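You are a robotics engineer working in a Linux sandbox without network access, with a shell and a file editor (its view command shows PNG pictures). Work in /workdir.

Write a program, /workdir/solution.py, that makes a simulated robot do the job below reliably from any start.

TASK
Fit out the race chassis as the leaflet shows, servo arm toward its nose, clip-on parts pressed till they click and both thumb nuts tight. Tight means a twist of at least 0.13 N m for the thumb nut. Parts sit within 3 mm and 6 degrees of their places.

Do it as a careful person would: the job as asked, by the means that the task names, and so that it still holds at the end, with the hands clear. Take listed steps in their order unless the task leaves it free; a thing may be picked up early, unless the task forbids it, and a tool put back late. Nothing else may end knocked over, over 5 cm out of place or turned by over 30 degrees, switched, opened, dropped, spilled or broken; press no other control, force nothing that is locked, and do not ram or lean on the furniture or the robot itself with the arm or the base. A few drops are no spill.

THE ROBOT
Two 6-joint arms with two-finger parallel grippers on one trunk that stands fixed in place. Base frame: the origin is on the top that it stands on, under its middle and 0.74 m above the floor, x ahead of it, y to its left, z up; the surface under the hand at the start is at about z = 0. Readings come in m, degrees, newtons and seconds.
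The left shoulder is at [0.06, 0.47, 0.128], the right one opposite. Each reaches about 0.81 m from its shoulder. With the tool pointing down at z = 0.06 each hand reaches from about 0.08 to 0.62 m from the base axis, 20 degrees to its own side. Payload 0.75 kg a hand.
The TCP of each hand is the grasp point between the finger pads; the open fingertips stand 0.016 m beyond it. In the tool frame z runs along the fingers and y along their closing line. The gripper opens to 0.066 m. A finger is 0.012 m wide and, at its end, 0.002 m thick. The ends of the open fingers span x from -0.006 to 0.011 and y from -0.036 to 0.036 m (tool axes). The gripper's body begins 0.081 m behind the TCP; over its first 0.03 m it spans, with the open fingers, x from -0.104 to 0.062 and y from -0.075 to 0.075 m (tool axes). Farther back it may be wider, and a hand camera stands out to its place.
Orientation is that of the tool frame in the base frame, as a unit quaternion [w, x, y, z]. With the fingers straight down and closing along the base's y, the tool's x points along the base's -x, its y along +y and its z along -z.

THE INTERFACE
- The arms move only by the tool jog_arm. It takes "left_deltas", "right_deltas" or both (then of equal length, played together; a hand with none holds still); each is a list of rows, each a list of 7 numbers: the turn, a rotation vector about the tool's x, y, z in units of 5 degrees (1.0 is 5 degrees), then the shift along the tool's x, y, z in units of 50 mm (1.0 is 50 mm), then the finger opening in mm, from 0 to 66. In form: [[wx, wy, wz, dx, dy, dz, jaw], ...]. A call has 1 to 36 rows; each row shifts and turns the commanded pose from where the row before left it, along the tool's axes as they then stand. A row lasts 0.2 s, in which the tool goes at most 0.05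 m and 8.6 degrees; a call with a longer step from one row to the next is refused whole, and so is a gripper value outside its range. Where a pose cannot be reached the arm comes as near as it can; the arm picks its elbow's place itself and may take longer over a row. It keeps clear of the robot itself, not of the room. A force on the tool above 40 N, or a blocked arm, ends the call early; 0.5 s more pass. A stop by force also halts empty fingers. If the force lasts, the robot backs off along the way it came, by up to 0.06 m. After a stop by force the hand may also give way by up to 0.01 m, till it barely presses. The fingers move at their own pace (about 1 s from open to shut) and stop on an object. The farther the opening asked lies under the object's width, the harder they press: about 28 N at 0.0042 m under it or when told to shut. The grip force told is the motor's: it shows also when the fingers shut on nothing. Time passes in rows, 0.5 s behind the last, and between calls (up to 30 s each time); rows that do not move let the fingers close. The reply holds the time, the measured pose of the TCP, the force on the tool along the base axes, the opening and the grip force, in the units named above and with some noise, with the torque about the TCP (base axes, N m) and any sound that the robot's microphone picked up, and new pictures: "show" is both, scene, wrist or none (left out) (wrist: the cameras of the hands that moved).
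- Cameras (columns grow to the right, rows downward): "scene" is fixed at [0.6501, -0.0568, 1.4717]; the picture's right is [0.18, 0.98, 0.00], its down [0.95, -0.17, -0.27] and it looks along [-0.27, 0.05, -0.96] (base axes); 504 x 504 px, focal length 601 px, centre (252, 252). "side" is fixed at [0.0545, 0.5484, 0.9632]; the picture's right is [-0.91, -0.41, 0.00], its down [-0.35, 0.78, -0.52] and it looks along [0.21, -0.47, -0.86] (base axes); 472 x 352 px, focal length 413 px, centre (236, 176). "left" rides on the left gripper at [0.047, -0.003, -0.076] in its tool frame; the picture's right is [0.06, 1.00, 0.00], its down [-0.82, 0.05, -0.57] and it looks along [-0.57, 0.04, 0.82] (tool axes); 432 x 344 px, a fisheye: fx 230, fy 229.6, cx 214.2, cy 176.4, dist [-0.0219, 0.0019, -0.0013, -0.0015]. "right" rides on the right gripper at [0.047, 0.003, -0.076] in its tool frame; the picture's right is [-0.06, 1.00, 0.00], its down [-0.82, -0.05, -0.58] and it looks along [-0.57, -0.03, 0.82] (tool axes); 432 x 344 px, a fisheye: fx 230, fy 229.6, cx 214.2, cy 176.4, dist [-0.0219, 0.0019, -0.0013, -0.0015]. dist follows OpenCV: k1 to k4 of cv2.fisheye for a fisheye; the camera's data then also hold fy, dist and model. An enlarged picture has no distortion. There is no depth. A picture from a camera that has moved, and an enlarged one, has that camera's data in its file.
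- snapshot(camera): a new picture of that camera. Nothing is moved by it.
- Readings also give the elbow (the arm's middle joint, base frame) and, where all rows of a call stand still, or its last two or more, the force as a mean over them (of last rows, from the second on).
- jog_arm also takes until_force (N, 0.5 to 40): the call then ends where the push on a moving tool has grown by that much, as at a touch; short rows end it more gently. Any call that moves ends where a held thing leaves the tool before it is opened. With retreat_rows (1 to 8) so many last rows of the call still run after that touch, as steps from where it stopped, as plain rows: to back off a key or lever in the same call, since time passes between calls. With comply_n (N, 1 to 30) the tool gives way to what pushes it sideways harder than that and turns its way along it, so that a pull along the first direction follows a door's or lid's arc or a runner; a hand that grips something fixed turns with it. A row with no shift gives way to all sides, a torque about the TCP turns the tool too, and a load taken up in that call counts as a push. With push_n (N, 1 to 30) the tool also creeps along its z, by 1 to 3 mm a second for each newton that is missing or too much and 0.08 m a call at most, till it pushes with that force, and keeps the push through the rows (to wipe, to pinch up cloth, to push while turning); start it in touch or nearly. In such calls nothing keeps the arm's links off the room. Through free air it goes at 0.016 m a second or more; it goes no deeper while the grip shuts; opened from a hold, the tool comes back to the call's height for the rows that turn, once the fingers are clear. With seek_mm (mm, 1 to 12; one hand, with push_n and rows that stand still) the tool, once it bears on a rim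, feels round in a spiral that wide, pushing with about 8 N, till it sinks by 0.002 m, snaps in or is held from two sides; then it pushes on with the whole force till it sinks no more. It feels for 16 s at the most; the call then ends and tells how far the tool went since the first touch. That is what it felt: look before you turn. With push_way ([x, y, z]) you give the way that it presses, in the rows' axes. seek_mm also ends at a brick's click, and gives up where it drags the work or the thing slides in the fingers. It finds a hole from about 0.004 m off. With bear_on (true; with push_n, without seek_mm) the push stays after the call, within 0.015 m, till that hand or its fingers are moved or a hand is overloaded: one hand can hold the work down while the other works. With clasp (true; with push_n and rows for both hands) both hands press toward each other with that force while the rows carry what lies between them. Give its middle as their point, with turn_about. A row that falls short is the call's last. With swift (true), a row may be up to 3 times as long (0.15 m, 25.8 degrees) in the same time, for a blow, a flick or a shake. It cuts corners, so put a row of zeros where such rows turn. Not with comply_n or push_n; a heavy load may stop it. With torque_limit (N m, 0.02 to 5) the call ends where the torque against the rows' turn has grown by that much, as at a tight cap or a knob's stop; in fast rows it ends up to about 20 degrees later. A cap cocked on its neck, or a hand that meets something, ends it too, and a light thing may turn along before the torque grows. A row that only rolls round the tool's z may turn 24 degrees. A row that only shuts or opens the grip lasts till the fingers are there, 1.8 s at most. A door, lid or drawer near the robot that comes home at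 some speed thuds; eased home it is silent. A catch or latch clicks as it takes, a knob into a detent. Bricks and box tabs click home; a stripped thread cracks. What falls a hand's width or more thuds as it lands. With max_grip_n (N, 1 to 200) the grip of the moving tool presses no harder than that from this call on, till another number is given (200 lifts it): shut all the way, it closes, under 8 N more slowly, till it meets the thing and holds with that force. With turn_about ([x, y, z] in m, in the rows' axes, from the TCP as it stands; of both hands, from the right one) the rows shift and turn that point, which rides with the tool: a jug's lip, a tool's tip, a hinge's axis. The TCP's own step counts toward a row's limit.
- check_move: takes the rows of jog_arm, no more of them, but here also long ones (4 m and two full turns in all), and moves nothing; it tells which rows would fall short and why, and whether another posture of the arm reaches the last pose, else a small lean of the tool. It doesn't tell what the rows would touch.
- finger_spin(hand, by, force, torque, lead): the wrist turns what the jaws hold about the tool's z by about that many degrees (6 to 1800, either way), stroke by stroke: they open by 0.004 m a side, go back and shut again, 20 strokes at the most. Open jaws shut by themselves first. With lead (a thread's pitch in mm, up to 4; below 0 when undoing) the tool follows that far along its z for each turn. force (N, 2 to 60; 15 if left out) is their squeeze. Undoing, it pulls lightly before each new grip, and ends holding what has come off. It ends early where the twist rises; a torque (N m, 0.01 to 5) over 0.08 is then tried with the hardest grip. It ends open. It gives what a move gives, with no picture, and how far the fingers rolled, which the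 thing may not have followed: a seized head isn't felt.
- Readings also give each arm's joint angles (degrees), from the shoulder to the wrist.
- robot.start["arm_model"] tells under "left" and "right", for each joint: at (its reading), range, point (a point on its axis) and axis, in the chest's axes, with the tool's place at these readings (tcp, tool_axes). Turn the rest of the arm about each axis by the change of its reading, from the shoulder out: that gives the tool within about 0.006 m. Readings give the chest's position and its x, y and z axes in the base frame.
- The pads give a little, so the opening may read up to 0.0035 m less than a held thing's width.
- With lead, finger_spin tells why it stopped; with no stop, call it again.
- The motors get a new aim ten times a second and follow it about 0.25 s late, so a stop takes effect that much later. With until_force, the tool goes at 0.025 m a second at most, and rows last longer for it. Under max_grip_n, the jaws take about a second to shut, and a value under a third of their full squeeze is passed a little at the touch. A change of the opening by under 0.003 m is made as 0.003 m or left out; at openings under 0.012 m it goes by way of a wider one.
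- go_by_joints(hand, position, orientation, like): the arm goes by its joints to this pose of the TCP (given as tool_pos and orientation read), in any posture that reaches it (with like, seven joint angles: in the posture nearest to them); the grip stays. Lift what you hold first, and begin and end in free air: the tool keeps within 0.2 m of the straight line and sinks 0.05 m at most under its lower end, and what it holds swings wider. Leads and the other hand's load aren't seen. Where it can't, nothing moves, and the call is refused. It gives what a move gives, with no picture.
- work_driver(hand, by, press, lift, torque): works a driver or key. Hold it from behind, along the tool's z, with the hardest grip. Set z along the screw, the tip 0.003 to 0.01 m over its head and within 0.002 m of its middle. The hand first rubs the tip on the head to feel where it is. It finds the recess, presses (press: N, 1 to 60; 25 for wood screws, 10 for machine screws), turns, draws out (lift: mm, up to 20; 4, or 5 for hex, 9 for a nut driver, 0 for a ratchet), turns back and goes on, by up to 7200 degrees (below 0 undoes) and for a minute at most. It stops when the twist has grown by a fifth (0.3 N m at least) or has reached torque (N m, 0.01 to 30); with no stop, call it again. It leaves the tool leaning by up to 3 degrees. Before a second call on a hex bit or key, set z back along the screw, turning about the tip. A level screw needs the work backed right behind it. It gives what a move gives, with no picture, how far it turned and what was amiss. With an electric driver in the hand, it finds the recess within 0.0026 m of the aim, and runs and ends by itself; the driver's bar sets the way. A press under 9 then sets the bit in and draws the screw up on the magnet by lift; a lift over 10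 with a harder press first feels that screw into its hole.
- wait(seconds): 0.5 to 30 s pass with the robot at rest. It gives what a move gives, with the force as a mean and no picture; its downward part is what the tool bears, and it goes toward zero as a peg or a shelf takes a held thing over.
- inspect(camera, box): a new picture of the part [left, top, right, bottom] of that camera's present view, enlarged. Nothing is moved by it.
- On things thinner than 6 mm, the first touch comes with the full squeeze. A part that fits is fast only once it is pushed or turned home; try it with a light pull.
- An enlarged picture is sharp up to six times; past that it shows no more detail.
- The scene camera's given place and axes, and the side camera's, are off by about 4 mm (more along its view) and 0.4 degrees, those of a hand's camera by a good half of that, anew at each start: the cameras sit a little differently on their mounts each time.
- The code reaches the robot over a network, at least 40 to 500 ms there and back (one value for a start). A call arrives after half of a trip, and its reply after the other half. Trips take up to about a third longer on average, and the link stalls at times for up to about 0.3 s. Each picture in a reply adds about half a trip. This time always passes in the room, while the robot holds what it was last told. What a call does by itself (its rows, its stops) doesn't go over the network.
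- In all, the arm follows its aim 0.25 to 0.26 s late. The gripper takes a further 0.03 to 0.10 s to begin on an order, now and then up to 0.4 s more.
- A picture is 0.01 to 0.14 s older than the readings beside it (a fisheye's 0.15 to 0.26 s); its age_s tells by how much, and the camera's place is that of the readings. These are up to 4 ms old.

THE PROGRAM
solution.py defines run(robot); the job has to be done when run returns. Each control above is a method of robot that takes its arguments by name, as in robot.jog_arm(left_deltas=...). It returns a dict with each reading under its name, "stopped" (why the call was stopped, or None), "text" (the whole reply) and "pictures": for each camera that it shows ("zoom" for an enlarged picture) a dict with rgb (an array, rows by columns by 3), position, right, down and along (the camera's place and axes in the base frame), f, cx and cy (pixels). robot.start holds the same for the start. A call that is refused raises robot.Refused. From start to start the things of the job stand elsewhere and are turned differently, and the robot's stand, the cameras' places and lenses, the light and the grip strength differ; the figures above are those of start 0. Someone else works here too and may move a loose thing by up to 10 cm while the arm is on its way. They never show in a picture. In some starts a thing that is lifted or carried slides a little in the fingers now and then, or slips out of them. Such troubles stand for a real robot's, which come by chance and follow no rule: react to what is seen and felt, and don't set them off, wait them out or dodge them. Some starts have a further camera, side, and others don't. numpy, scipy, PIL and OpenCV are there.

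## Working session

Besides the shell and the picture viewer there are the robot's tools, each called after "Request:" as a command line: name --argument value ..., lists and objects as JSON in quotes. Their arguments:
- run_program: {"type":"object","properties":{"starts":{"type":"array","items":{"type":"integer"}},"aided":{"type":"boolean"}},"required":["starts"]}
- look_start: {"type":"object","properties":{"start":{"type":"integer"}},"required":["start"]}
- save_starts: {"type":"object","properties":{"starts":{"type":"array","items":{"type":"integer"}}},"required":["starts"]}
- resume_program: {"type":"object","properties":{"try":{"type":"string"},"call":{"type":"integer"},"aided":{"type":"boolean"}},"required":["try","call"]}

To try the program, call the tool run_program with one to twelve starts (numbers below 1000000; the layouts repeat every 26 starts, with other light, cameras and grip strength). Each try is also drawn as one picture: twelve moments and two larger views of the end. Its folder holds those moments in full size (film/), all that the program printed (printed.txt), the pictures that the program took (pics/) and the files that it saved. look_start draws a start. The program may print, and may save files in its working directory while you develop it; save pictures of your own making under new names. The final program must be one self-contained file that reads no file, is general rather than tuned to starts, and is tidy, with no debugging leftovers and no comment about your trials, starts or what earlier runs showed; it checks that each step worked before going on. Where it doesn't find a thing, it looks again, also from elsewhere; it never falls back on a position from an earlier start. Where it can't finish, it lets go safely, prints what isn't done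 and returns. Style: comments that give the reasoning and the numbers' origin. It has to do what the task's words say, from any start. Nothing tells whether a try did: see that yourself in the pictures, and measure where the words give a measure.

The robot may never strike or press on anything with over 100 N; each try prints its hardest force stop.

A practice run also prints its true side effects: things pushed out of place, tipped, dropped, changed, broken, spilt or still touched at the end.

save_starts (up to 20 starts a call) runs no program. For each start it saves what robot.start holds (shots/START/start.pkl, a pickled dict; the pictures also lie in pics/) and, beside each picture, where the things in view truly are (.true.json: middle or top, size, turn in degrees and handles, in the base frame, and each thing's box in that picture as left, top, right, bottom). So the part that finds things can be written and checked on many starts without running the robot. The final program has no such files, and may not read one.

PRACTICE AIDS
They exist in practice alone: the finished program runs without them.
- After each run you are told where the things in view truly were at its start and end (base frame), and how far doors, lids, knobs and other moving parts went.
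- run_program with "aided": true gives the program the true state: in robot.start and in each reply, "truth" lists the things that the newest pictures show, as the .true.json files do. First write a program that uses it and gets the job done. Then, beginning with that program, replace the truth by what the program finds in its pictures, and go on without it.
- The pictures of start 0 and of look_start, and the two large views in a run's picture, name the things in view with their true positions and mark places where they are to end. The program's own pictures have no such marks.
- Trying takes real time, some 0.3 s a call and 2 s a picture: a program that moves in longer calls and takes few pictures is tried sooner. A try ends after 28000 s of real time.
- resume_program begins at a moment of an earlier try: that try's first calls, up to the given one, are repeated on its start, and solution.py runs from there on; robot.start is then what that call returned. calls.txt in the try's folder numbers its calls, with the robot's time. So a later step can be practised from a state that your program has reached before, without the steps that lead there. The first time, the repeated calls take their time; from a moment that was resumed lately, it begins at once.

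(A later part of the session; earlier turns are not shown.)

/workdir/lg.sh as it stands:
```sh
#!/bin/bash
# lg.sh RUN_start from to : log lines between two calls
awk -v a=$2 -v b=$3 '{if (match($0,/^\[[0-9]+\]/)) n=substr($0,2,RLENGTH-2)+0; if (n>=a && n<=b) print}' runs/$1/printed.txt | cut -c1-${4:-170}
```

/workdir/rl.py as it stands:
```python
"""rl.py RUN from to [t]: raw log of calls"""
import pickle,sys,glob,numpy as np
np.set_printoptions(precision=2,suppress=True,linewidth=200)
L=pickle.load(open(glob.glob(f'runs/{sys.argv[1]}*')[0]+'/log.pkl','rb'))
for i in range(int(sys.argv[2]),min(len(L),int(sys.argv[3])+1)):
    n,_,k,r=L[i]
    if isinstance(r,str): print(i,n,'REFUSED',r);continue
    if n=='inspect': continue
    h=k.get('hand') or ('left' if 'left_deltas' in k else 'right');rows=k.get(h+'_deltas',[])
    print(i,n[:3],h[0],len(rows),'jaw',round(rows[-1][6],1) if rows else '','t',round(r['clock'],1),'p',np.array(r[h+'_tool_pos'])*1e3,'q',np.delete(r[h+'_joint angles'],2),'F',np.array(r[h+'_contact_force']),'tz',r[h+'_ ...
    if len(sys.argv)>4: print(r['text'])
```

View /workdir/pics/m.png

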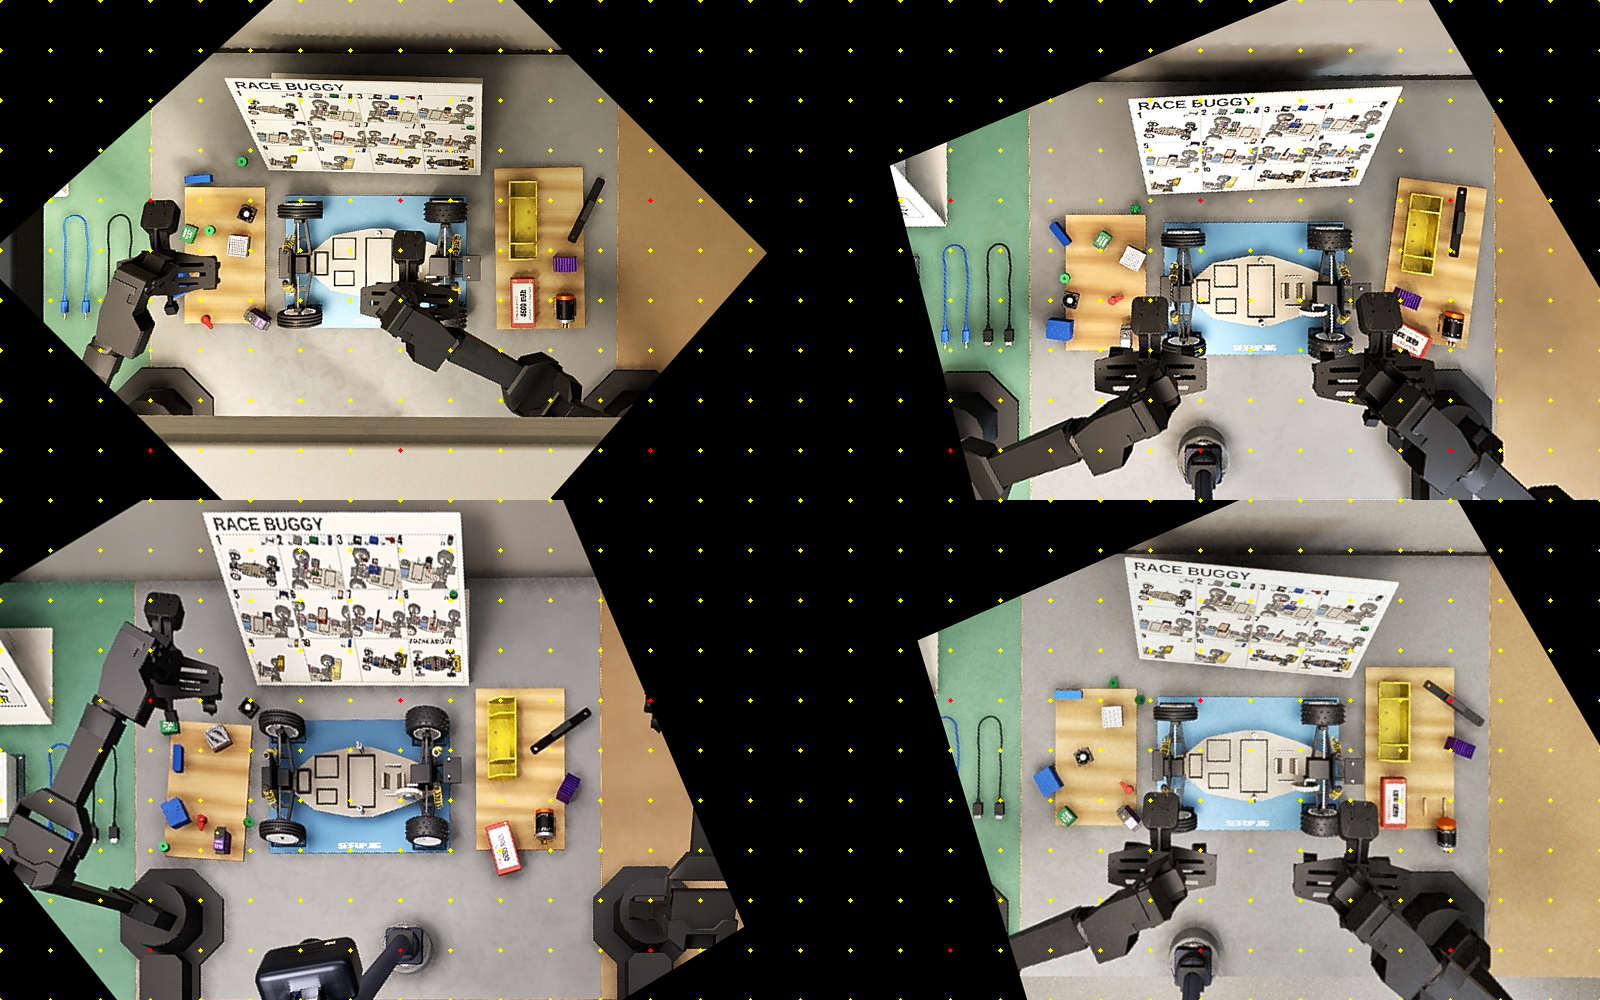

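View /workdir/pics/m2.png

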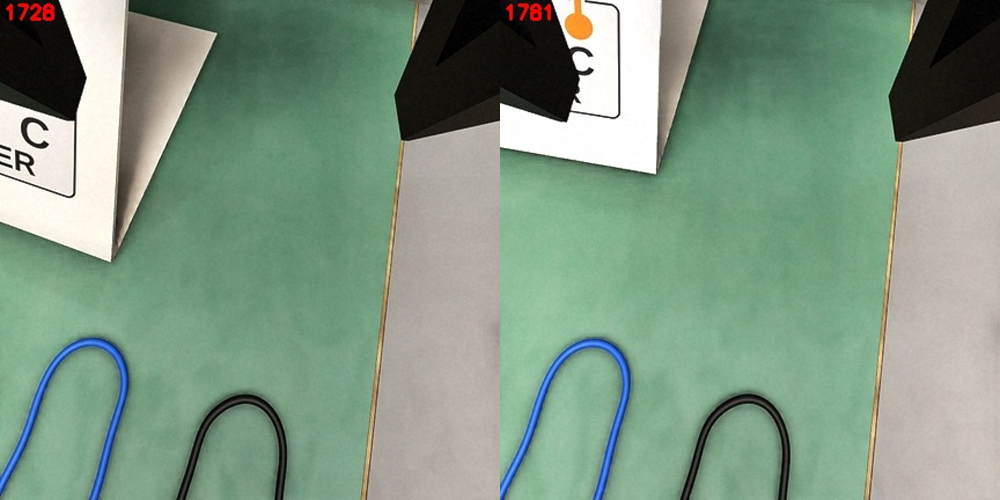

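```bash
cd /workdir
grep -n "SLID\|left the tool" runs/02[78]_*/printed.txt | cut -c1-170; grep -l "left the tool" runs/*/printed.txt; grep -h "pressed" runs/02[78]_*/printed.txt | grep snap | cut -c1-140 | awk '{print $3}' | sort | uniq -c; grep -h "seated" runs/02[78]_*/printed.txt | awk '{if ($4>2.5) print}' | tr '\n' ';'
```

```text
runs/027_start18/printed.txt:147:[307] in hand 0.69 [ 0.63 -9.21  0.42  1.13 -0.62 -0.34] SLID 36.8
runs/027_start18/printed.txt:148:[311] in hand 0.74 [ 0.7   8.57 -0.22 -1.03  0.36  0.18] SLID 36.8
runs/027_start28/printed.txt:180:[386] in hand 0.21 [ 0.02 17.73 -0.22 -2.9  -0.98 -0.34] SLID 14.4
runs/028_start30/printed.txt:168:[332] in hand 0.63 [ 0.18  0.01  0.74 -0.36  0.21 -5.68] SLID 15.1
runs/028_start31/printed.txt:176:servo arm: stopped in row 8 (left hand): the held thing left the tool; the commanded pose is now the measured one; trying again
runs/028_start36/printed.txt:230:[522] in hand 0.81 [-0.83 -0.21 -0.07  0.18 -0.05  0.06] SLID 12.9
runs/028_start36/printed.txt:285:nut: stopped in row 5 (left hand): the held thing left the tool; the commanded pose is now the measured one; trying again
runs/028_start36/printed.txt:288:nut: stopped in row 5 (left hand): the held thing left the tool; the commanded pose is now the measured one; trying again
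runs/028_start36/printed.txt:291:nut: stopped in row 2 (left hand): the held thing left the tool; the commanded pose is now the measured one; trying again
runs/028_start36/printed.txt:294:nut: stopped in row 5 (left hand): the held thing left the tool; the commanded pose is now the measured one; trying again
runs/028_start36/printed.txt:297:nut: stopped in row 2 (left hand): the held thing left the tool; the commanded pose is now the measured one; trying again
runs/028_start36/printed.txt:300:nut: stopped in row 5 (left hand): the held thing left the tool; the commanded pose is now the measured one; trying again
runs/028_start36/printed.txt:303:nut: stopped in row 5 (left hand): the held thing left the tool; the commanded pose is now the measured one; trying again
runs/028_start36/printed.txt:306:nut: stopped in row 2 (left hand): the held thing left the tool; the commanded pose is now the measured one; trying again
runs/028_start37/printed.txt:120:[297] in hand 0.54 [ 1.16  4.03 -0.43  1.77 -0.57  3.28] SLID 18.9
runs/028_start37/printed.txt:128:[314] in hand 0.46 [ 0.12 -1.05  0.08 -1.6   0.28  2.19] SLID 18.9
runs/028_start37/printed.txt:155:[367] in hand 0.75 [-0.47  0.73  0.02  0.38  0.03  4.99] SLID 37.1
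runs/028_start37/printed.txt:242:[558] in hand 0.73 [-0.71  1.37  0.23 -0.04  0.01  0.62] SLID 12.9
runs/028_start37/printed.txt:252:[589] in hand 0.77 [ 0.54 -0.4  -0.07  0.06  0.05  0.09] SLID 12.9
runs/028_start37/printed.txt:296:nut: stopped in row 3 (left hand): the held thing left the tool; the commanded pose is now the measured one; trying again
runs/028_start37/printed.txt:299:nut: stopped in row 2 (left hand): the held thing left the tool; the commanded pose is now the measured one; trying again
runs/028_start37/printed.txt:302:nut: stopped in row 5 (left hand): the held thing left the tool; the commanded pose is now the measured one; trying again
runs/028_start37/printed.txt:305:nut: stopped in row 5 (left hand): the held thing left the tool; the commanded pose is now the measured one; trying again
runs/028_start37/printed.txt:308:nut: stopped in row 5 (left hand): the held thing left the tool; the commanded pose is now the measured one; trying again
runs/028_start37/printed.txt:311:nut: stopped in row 5 (left hand): the held thing left the tool; the commanded pose is now the measured one; trying again
runs/028_start37/printed.txt:314:nut: stopped in row 5 (left hand): the held thing left the tool; the commanded pose is now the measured one; trying again
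runs/028_start37/printed.txt:317:nut: stopped in row 1 (left hand): the held thing left the tool; the commanded pose is now the measured one; trying again
runs/028_start37/printed.txt:320:nut: stopped in row 3 (left hand): the held thing left the tool; the commanded pose is now the measured one; trying again
runs/028_start37/printed.txt:323:nut: stopped in row 4 (left hand): the held thing left the tool; the commanded pose is now the measured one; trying again
runs/028_start37/printed.txt:326:nut: stopped in row 4 (left hand): the held thing left the tool; the commanded pose is now the measured one; trying again
runs/021_start18/printed.txt
runs/024_start18/printed.txt
runs/028_start31/printed.txt
runs/028_start36/printed.txt
runs/028_start37/printed.txt
      8 10
     11 14
      1 18
      1 6
[536] seated 0.32 5.46 0.06;[740] seated 0.57 9.94 0.26;[753] seated 0.61 9.34 0.47;[764] seated 0.09 5.34 0.2;[203] seated 0.18 2.53 1.18;[543] seated 0.91 6.02 0.26;[609] seated 0.29 6.24 0.45;[1194] seated 0.51 5.41 0.59;[634] seated 0.38 5.94 0.53;[1476] seated 0.27 5.41 0.51;
```

```bash
cd /workdir; export OMP_NUM_THREADS=1; ./lg.sh 028_start37 590 1300 150 | grep "plan\|stroke\|trying\|seated\|sits\| nut " | cut -c1-190 | head -50; ./lg.sh 028_start36 506 575 150 | grep -v "in hand"
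```

```text
[603] seated 1.03 0.67 0.2
[608] sits 0.82 1.05 0.2 3.07
[608] plan nut left seat 0.0 lean 0.0 pad [0. 0. 7.] w 18.6 ground 1.77 tilts 0.7 0.09
[634] seated 0.38 5.94 0.53
[650] nut 0.62 [ 0.01 -0.08  7.51 -0.44 -0.69  5.72]
[668] stroke 0.02 [ 0.   -0.04 -0.04 -0.01  0.04  0.03  0.02 -0.02  0.   -0.02 -0.01  0.01 -0.02  0.02  0.05] 17.5 
[673] nut 0.59 [ 0.09 -0.04 -1.19  0.05 -0.99  5.02]
[692] stroke 0.03 [ 0.    0.01  0.03  0.01  0.02  0.03  0.02  0.04 -0.   -0.02  0.01 -0.01  0.04 -0.03  0.03] 17.8 
[697] nut 0.59 [ 0.09 -0.05 -6.44  0.2  -1.41  4.31]
[716] stroke 0.04 [ 0.    0.01  0.02  0.02  0.01  0.02 -0.03 -0.06  0.    0.01  0.02  0.02  0.05 -0.04  0.02] 17.5 
[721] nut 0.58 [ 0.08 -0.06 -3.63 -0.6   0.15  3.73]
[739] stroke 0.03 [ 0.    0.04 -0.01 -0.01  0.   -0.01  0.01 -0.01 -0.04 -0.02  0.04 -0.03 -0.05  0.03 -0.  ] 17.8 
[744] nut 0.6 [ 0.05 -0.02 -8.47 -0.58  0.01  3.15]
[763] stroke 0.04 [ 0.    0.03  0.01 -0.02  0.01 -0.01 -0.    0.04  0.05  0.01  0.02  0.    0.   -0.   -0.  ] 17.8 
[768] nut 0.59 [  0.07  -0.04 -11.22  -0.56  -0.05   2.26]
[787] stroke 0.03 [ 0.   -0.02 -0.02 -0.03  0.04 -0.03  0.02 -0.03 -0.04 -0.01 -0.05  0.01 -0.   -0.01 -0.04] 17.5 
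[792] nut 0.58 [ 0.03 -0.09  6.54 -0.25 -0.45  1.63]
[811] stroke 0.03 [ 0.    0.04  0.    0.03  0.01 -0.03 -0.01  0.   -0.02 -0.02 -0.01  0.01 -0.02 -0.02 -0.  ] 17.8 
[816] nut 0.57 [ 0.05 -0.06  2.33 -0.39 -0.61  0.82]
nut: stopped in row 3 (left hand): the held thing left the tool; the commanded pose is now the measured one; trying again
[868] nut 0.61 [ 0.02 -0.12  9.71  0.19 -0.27  0.88]
nut: stopped in row 2 (left hand): the held thing left the tool; the commanded pose is now the measured one; trying again
[909] nut 0.61 [ 0.02 -0.1   9.55  0.32 -0.59  1.28]
nut: stopped in row 5 (left hand): the held thing left the tool; the commanded pose is now the measured one; trying again
[1000] nut 0.6 [ 0.01 -0.04  4.97  0.27 -0.32  0.99]
nut: stopped in row 5 (left hand): the held thing left the tool; the commanded pose is now the measured one; trying again
[1038] nut 0.6 [ 0.03 -0.03  4.5   0.3  -0.62  1.38]
nut: stopped in row 5 (left hand): the held thing left the tool; the commanded pose is now the measured one; trying again
[1071] nut 0.59 [ 0.02  0.01  3.89  0.24 -0.4   0.98]
nut: stopped in row 5 (left hand): the held thing left the tool; the commanded pose is now the measured one; trying again
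[1152] nut 0.59 [ 0.04 -0.05  1.97  0.3  -0.79  0.95]
nut: stopped in row 5 (left hand): the held thing left the tool; the commanded pose is now the measured one; trying again
[1224] nut 0.59 [ 0.02 -0.05 -0.11  0.45 -0.38  1.14]
nut: stopped in row 1 (left hand): the held thing left the tool; the commanded pose is now the measured one; trying again
[1259] nut 0.58 [ 0.03 -0.04 -0.34  0.16 -0.33  1.09]
nut: stopped in row 3 (left hand): the held thing left the tool; the commanded pose is now the measured one; trying again
[506] sits 0.79 0.5 -1.52 0.84
[506] plan brace right seat 0.02 lean 0.0 pad [0.  0.  9.5] w 13.5 ground -2.97 tilts 0.98 0.43
[510] hover 0.81 [-0.32 -3.41  0.26 -0.73 -0.25  0.6 ]
[515] at grasp [ 0.08  0.14 -0.21 -0.97 -0.36 -0.02]
[516] width 12.9 13.5 32.8
[523] chassis 0.71 316 [ 0.07 -0.02 -0.02  0.03  0.45  0.34]
[532] over seat [ 0.31 -0.24  0.09  0.5   0.81 24.68]
[534] chassis 0.68 369 [-0.05  0.    0.08 -0.2  -0.48 -0.14]
[539] over seat [-0.1  -0.03 -0.33 -0.04 -0.27 15.81]
[540] pressed 2 [ 0.24 -0.16  0.05  0.14  0.54  0.58] [10.8 22.1  2.6] 
[541] pressed 7 [ 0.25 -0.    0.09 -0.71 -0.01  5.86] [2.6 6.5 2.8] 
[543] chassis 0.7 316 [ 0.06  0.03 -0.09  0.17 -0.   -0.05]
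[543] seated 0.91 6.02 0.26
[546] chassis 0.68 321 [-0.02 -0.02  0.01 -0.    0.21 -0.04]
[555] over seat [-0.07 -0.02  0.07 -0.73  0.02 18.87]
[557] chassis 0.7 305 [ 0.04 -0.03 -0.05  0.6   0.39 -0.2 ]
[566] over seat [ 0.22 -0.1   0.15 -1.37 -0.21 23.6 ]
[567] pressed 2 [ 0.28  0.04  0.11 -1.3  -0.34  5.96] [2.7 4.9 0.8] 
[568] pressed 7 [-0.05  0.1   0.13 -1.5  -1.47  0.8 ] [4.5 8.3 2.1] 
[570] chassis 0.67 352 [-0.03  0.06  0.03 -0.39 -0.68  0.03]
[570] seated 1.35 0.76 0.27
[574] chassis 0.69 382 [ 0.02 -0.01 -0.01 -0.06  0.13  0.26]
[575] sits 0.83 1.45 -0.05 4.01
[575] plan nut left seat 3.99 lean 25.0 pad [0. 0. 9.] w 18.6 ground -0.07 tilts 24.45 24.56
```

```bash
cd /workdir && wc -l src/*.py && cat src/f_arm.py
```

```text
    73 src/a_geometry.py
   155 src/b_shapes.py
   185 src/c_models.py
   246 src/d_vision.py
   122 src/e_spotting.py
   304 src/f_arm.py
    45 src/g_calibration.py
   142 src/h_parts.py
   130 src/i_planning.py
   294 src/j_bench.py
   404 src/k_job.py
  2100 total
# ----------------------------------------------------------------------------
# The arms
# ----------------------------------------------------------------------------

# Lengths of the links, from robot.start["arm_model"].
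UPPER_ARM, FOREARM, WRIST = np.array([59.55, 0, 300]), 300.0, 199.8
# The joints' ranges less a margin; the elbow also keeps 16 degrees away from full stretch.
JOINTS_LOW = np.array([-165, -98, 27, -110, 8, -168])
JOINTS_HIGH = np.array([165, 66, 170, 110, 122, 168])
# Torque for each degree that a joint trails its aim (N m), from pressing on the table.
JOINT_STIFFNESS = np.radians([43, 265, 227, 10.4, 37, 10.4])
OPEN = 66.0
TIP = np.array([0, 0, 16.0])
# At this height of the TCP a held part passes 20 mm over the chassis' rear tower.
TRAVEL_HEIGHT = 170.0


class Stopped(Exception):
    """A move ended before its last row."""


def upright(yaw):
    """The tool's turn with the fingers straight down; at yaw 0 the camera is on the robot's side."""
    return turn(Z * yaw) @ turn(Y * 180)


class Arm:
    """One arm. Its readings differ from the true joints by offsets that are found by sight."""

    def __init__(self, robot, name):
        self.robot, self.name, self.side = robot, name, -1 if name == 'left' else 1
        start = robot.start
        self.shoulder = 1000 * np.add(start['arm_model'][name]['point'][1], start['chest position'])
        self.offsets = np.zeros(6)
        self.lens = start['pictures'][name]
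        axes = np.c_[self.lens['right'], self.lens['down'], self.lens['along']]
        camera = pose(Rotation.from_matrix(axes).as_matrix(), np.multiply(self.lens['position'], 1000))
        self.mount = inv(self.read_pose(start)) @ camera
        self.told_mount = self.mount.copy()
        self.take_in(start)
        self.aim, self.jaw, self.in_step = self.reading.copy(), OPEN, False
        self.trim, self.heard = np.zeros((2, 6)), ''

    # Kinematics

    def chain(self, q):
        """The tool's pose, and a point on each joint's axis with the axis itself."""
        T, points, axes = shift(*self.shoulder), [], []
        spin = Z * self.side
        links = [(0, 0, 0), (0, 0, 0), UPPER_ARM, (0, 0, FOREARM), (0, 0, 0), (0, 0, 0)]
        for link, axis, degrees in zip(links, [spin, Y, Y, spin, Y, spin], q):
            T = T @ shift(*link) @ turn(axis * degrees)
            points.append(T[:3, 3])
            axes.append(T[:3, :3] @ axis)
        return T @ shift(z=WRIST), np.array(points), np.array(axes)

    def place(self, q):
        return self.chain(q)[0]

    def rates(self, q, point=(0, 0, 0)):
        """Turn and shift of a point of the tool for one degree of each joint."""
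        T, points, axes = self.chain(q)
        return np.c_[axes, np.cross(axes, apply(T, point) - points) * math.radians(1)].T

    def solve(self, T, slack=0.0):
        """The joints, elbow up, that give this pose; None if it is out of reach."""
        x, y, z = apply(T, (0, 0, -WRIST)) - self.shoulder
        reach, upper = math.hypot(x, y, z), length(UPPER_ARM)
        bend = (reach ** 2 - upper ** 2 - FOREARM ** 2) / (2 * upper * FOREARM)
        if abs(bend) >= 1:
            return None
        kink = math.degrees(math.atan2(UPPER_ARM[0], UPPER_ARM[2]))
        rise = math.acos((reach ** 2 + upper ** 2 - FOREARM ** 2) / (2 * reach * upper))
        waist = math.degrees(math.atan2(y, x))
        shoulder = math.degrees(math.atan2(math.hypot(x, y), z) - rise) - kink
        elbow = math.degrees(math.acos(bend)) + kink
        W = inv(turn(Z * waist) @ turn(Y * (shoulder + elbow))) @ T
        roll, pitch, twist = np.degrees([math.atan2(W[1, 2], W[0, 2]), math.acos(min(W[2, 2], 1)),
                                         math.atan2(W[2, 1], -W[2, 0])])
        q = np.array([waist * self.side, shoulder, elbow, roll * self.side, pitch, twist * self.side])
        return q if (q > JOINTS_LOW - slack).all() and (q < JOINTS_HIGH + slack).all() else None

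    # Readings

    def read_pose(self, reply):
        w, x, y, z = reply[self.name + '_orientation']
        return pose(Rotation.from_quat([x, y, z, w]).as_matrix(),
                    np.multiply(reply[self.name + '_tool_pos'], 1000))

    def take_in(self, reply):
        # The joints are told to 0.1 degree only; the tool's pose gives the next digit.
        q = np.delete(reply[self.name + '_joint angles'], 2)
        J = self.rates(q) / 0.04
        error = gap(self.read_pose(reply), self.place(q)) / 0.04
        self.reading = q + np.linalg.solve(J.T @ J + np.eye(6) / 0.04 ** 2, J.T @ error)
        self.width = 1000 * reply[self.name + '_gripper_width']
        self.reply = reply

    @property
    def joints(self):
        return self.reading + self.offsets

    @property
    def tool(self):
        return self.place(self.joints)

    @property
    def eye(self):
        return self.tool @ self.mount

    # Sight

    def zoom(self, point, size):
        """An enlarged picture of about size mm round a point."""
        lens, local = self.lens, apply(inv(self.eye), point)
        off_axis = math.radians(angle(local, Z))
        off_axis *= np.polyval([*lens['dist'][::-1], 1], off_axis ** 2)
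        pixel = (lens['cx'], lens['cy']) + lens['f'] * off_axis * unit(local[:2])
        height, width = lens['rgb'].shape[:2]
        half = np.clip(lens['f'] * math.atan2(size / 2, length(local)), width / 12, height / 2)
        pixel = np.clip(pixel, half, (width - half, height - half))
        reply = self.robot.inspect(camera=self.name, box=[int(v) for v in (*pixel - half, *pixel + half)])
        return Picture(reply['pictures']['zoom'], self.eye)

    def viewpoint(self, point, distance, yaw, slant):
        """The tool pose that shows a point in the clear, just ahead of the open fingers.

        The line of sight runs slant degrees from straight down, toward the heading yaw.
        """
        sight = turn(Y * -16)[:3, 2]
        T = upright(yaw) @ turn(Y * (16 - slant))
        return shift(*(point - apply(T, self.mount[:3, 3] + sight * distance))) @ T

    # Moves

    def call(self, control, **arguments):
        reply = getattr(self.robot, control)(**arguments)
        self.take_in(reply)
        self.heard += reply.get('heard') or ''
        return reply

    def fall_in_step(self):
        """Rows add up from the robot's own last command; an absolute move makes that known."""
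        aim = np.clip(self.reading + self.lead(self.joints).mean(0), JOINTS_LOW, JOINTS_HIGH)
        T = self.place(aim)
        x, y, z, w = Rotation.from_matrix(T[:3, :3]).as_quat()
        self.call('go_by_joints', hand=self.name, position=(T[:3, 3] / 1000).tolist(),
                  orientation=[float(v) for v in (w, x, y, z)], like=np.insert(aim, 2, 0).tolist())
        self.aim, self.in_step = aim, True

    def play(self, aims, jaw=None, hold=0, **options):
        """Leads the aim through these joint readings, in rows that jog_arm takes."""
        self.jaw = self.jaw if jaw is None else float(np.clip(jaw, 0, OPEN))
        steps, q, T = [], self.aim, self.place(self.aim)
        pending = list(aims)
        pending += (pending[-1:] or [q]) * hold
        while pending:
            T_next = self.place(pending[0])
            step = inv(T) @ T_next
            if length(step[:3, 3]) > 49 or length(turn_of(step)) > 8.5:
                pending.insert(0, (q + pending[0]) / 2)
                continue
            q, T = pending.pop(0), T_next
            steps.append((q, [*(turn_of(step) / 5), *(step[:3, 3] / 50), self.jaw]))
        for first in range(0, len(steps), 36):
            batch = steps[first:first + 36]
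            rows = [[float(v) for v in row] for _, row in batch]
            reply = self.call('jog_arm', **{self.name + '_deltas': rows}, **options)
            self.aim = batch[-1][0].copy()
            if reply['stopped'] or 'out of reach' in reply['text']:
                self.aim, self.in_step = self.reading.copy(), False
                raise Stopped(reply['stopped'] or 'out of reach')

    def lead(self, q):
        """How far the aim has to lie from joints that are falling (row 0) or rising (row 1).

        Measured by rocking each joint: the shoulder's sag and friction grow with the reach.
        """
        reach = length(apply(self.place(q), (0, 0, -WRIST))[:2] - self.shoulder[:2])
        sag = np.array([0, 0.06 - 0.0031 * reach, -0.3, 0, 0, 0])
        friction = np.array([0.15, 0.35 + 0.0019 * reach, 0.38, 0.15, 0.19, 0.1])
        return np.array([sag - friction, sag + friction]) + self.trim

    def aim_for(self, q, q_before):
        """The aim that brings the joints from q_before to q against their friction."""
        rising = (1 + np.clip((q - q_before) / 0.05, -1, 1)) / 2
        low, high = self.lead(q)
        return q - self.offsets + low + (high - low) * rising

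    def learn_lead(self, asked):
        """Notes how far each joint that was asked to move, in free air, trails its aim."""
        surplus = self.aim - self.reading - self.lead(self.joints)
        if np.abs(surplus).min(0).max() > 2:
            # That is more than friction: the robot's command isn't what it is taken to be.
            self.aim, self.in_step = self.reading.copy(), False
            raise Stopped('the arm fell behind')
        surplus = np.clip(surplus, -0.6, 0.6)
        for j in np.flatnonzero(np.abs(asked) > 0.05):
            k = int(asked[j] > 0)
            self.trim[k, j] += 0.4 * surplus[k, j]
            self.trim[1 - k, j] += 0.15 * surplus[k, j]

    def follow(self, path, jaw=None, hold=1, free=True):
        path = [self.joints] + path
        # The way that each joint goes is judged over the last few rows.
        aims = [self.aim_for(q, path[max(0, k - 3)]) for k, q in enumerate(path[1:])]
        # The robot may leave out steps of under half a degree; a brief roll makes it take them.
        self.play(aims[:-1] + [aims[-1] + (0, 0, 0, 0, 0, 1.2), aims[-1]], jaw, hold)
        if free:
            self.learn_lead(path[-1] - path[max(0, len(path) - 5)])

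    def line(self, T, start=None, pace=12.0):
        """Joints along the straight line to T, at most pace mm or half as many degrees apart."""
        start = self.tool if start is None else start
        step = gap(T, start)
        count = math.ceil(max(length(step[3:]), 2 * length(step[:3]), 0.1) / pace)
        path = [self.solve(nudge(start, step * k / count, start[:3, 3]), slack=6)
                for k in range(1, count + 1)]
        if any(q is None for q in path):
            raise Stopped('out of reach')
        return path

    def glide(self, T, pace=12.0, jaw=None, hold=1, free=True):
        """Moves the tool along a straight line to T."""
        self.follow(self.line(T, pace=pace), jaw, hold, free)

    def settle(self, T, point=TIP, within=0.5, tries=8):
        """Works off what friction has left of the way to T, judged at a point of the tool."""
        trim = self.trim.copy()
        for _ in range(tries):
            error = gap(T, self.tool, point)
            if length(error[3:5]) < within and abs(error[5]) < 2.5 * within and length(error[:3]) < 0.7:
                return
            self.glide(T)
        if length(gap(T, self.tool, point)[3:]) > 2:
            # Something is in the way, and what seemed to be friction was contact.
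            self.trim = trim

    def raised(self, T, height, pivot=(0, 0, 0)):
        """T lifted to this height; where that is out of reach, the tool leans outward."""
        T = shift(z=max(0.0, height - T[2, 3])) @ T
        axis = np.cross(unit((T[:3, 3] - self.shoulder) * (1, 1, 0)), Z)
        for lean in itertools.chain(range(0, 50, 2), range(-2, -30, -2)):
            leaning = nudge(T, np.r_[axis * lean, 0, 0, 0], apply(T, pivot))
            if self.solve(leaning) is not None:
                return leaning
        raise Stopped('out of reach')

    def lift(self, height):
        self.glide(self.raised(self.tool, self.tool[2, 3] + height), pace=6, free=False)

    def standing(self, tip, roll):
        """The tool as upright as the reach allows, its tips at a point and its last joint at roll."""
        bearing = math.degrees(math.atan2(*(tip - self.shoulder)[1::-1]))
        for lean in range(50):
            T = shift(*tip) @ upright(bearing) @ turn(Y * -lean) @ shift(*-TIP)
            if self.solve(T) is not None:
                return T @ turn(Z * roll)
        return shift(*tip)

    def travel(self, T, jaw=None, height=TRAVEL_HEIGHT):
        """Goes up to a safe height, across, and straight down to T."""
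        if self.tool[2, 3] < height - 10:
            self.glide(self.raised(self.tool, height), pace=20, hold=0, free=False)
        if not self.in_step:
            self.fall_in_step()
        over = self.raised(T, height)
        start, sweep = self.joints, self.solve(over) - self.joints
        count = math.ceil(np.abs(sweep / (3, 3, 4, 5, 5, 7)).max()) + 2
        path = [start + sweep * (1 - math.cos(math.pi * k / count)) / 2 for k in range(1, count + 1)]
        # Joints that turn evenly may let the tool dip on the way.
        path = [q if self.place(q)[2, 3] > height - 10 else self.solve(self.raised(self.place(q), height - 10))
                for q in path]
        self.follow(path, jaw, hold=2)
        if T[2, 3] < over[2, 3] - 0.1:
            self.glide(T, pace=15, hold=2)

    def yield_to(self, q, force, point):
        """How far the joints give when a point of the tool presses with this force (N, base axes)."""
        torque = self.rates(q, point)[3:].T @ force / math.radians(1) / 1000
        return torque / JOINT_STIFFNESS

    def press(self, T, force, point, pace=3.0):
        """Moves on to T, and there builds up a downward force at a point of the tool.

        The aims allow for each joint's give, so that the push has no sideways part.
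        """
        path = [self.joints] + self.line(T, pace=pace)
        aims = [self.aim_for(q, path[0]) for q in path[1:]]
        aims[-1] = self.aim_for(path[-1], self.solve(shift(z=4) @ T, slack=10))
        give, steps = self.yield_to(path[-1], -Z * force, point), math.ceil(force / 4)
        self.play(aims + [aims[-1] + give * (k + 1) / steps for k in range(steps)], hold=1)

    def ease(self):
        """Takes the load off the joints, so that the hand doesn't spring when it lets go."""
        self.play([self.reading + self.lead(self.joints).mean(0)], hold=1)

    def roll(self, to):
        """Turns the last joint alone, clockwise from above; returns the twist against that (N m)."""
        self.play([np.r_[self.aim[:5], to * self.side - self.offsets[5]]], hold=1)
        return -float(np.dot(self.reply[self.name + '_ft_torque'], self.read_pose(self.reply)[:3, 2]))

    def set_jaw(self, jaw):
        self.play([self.aim], jaw, hold=2)
```

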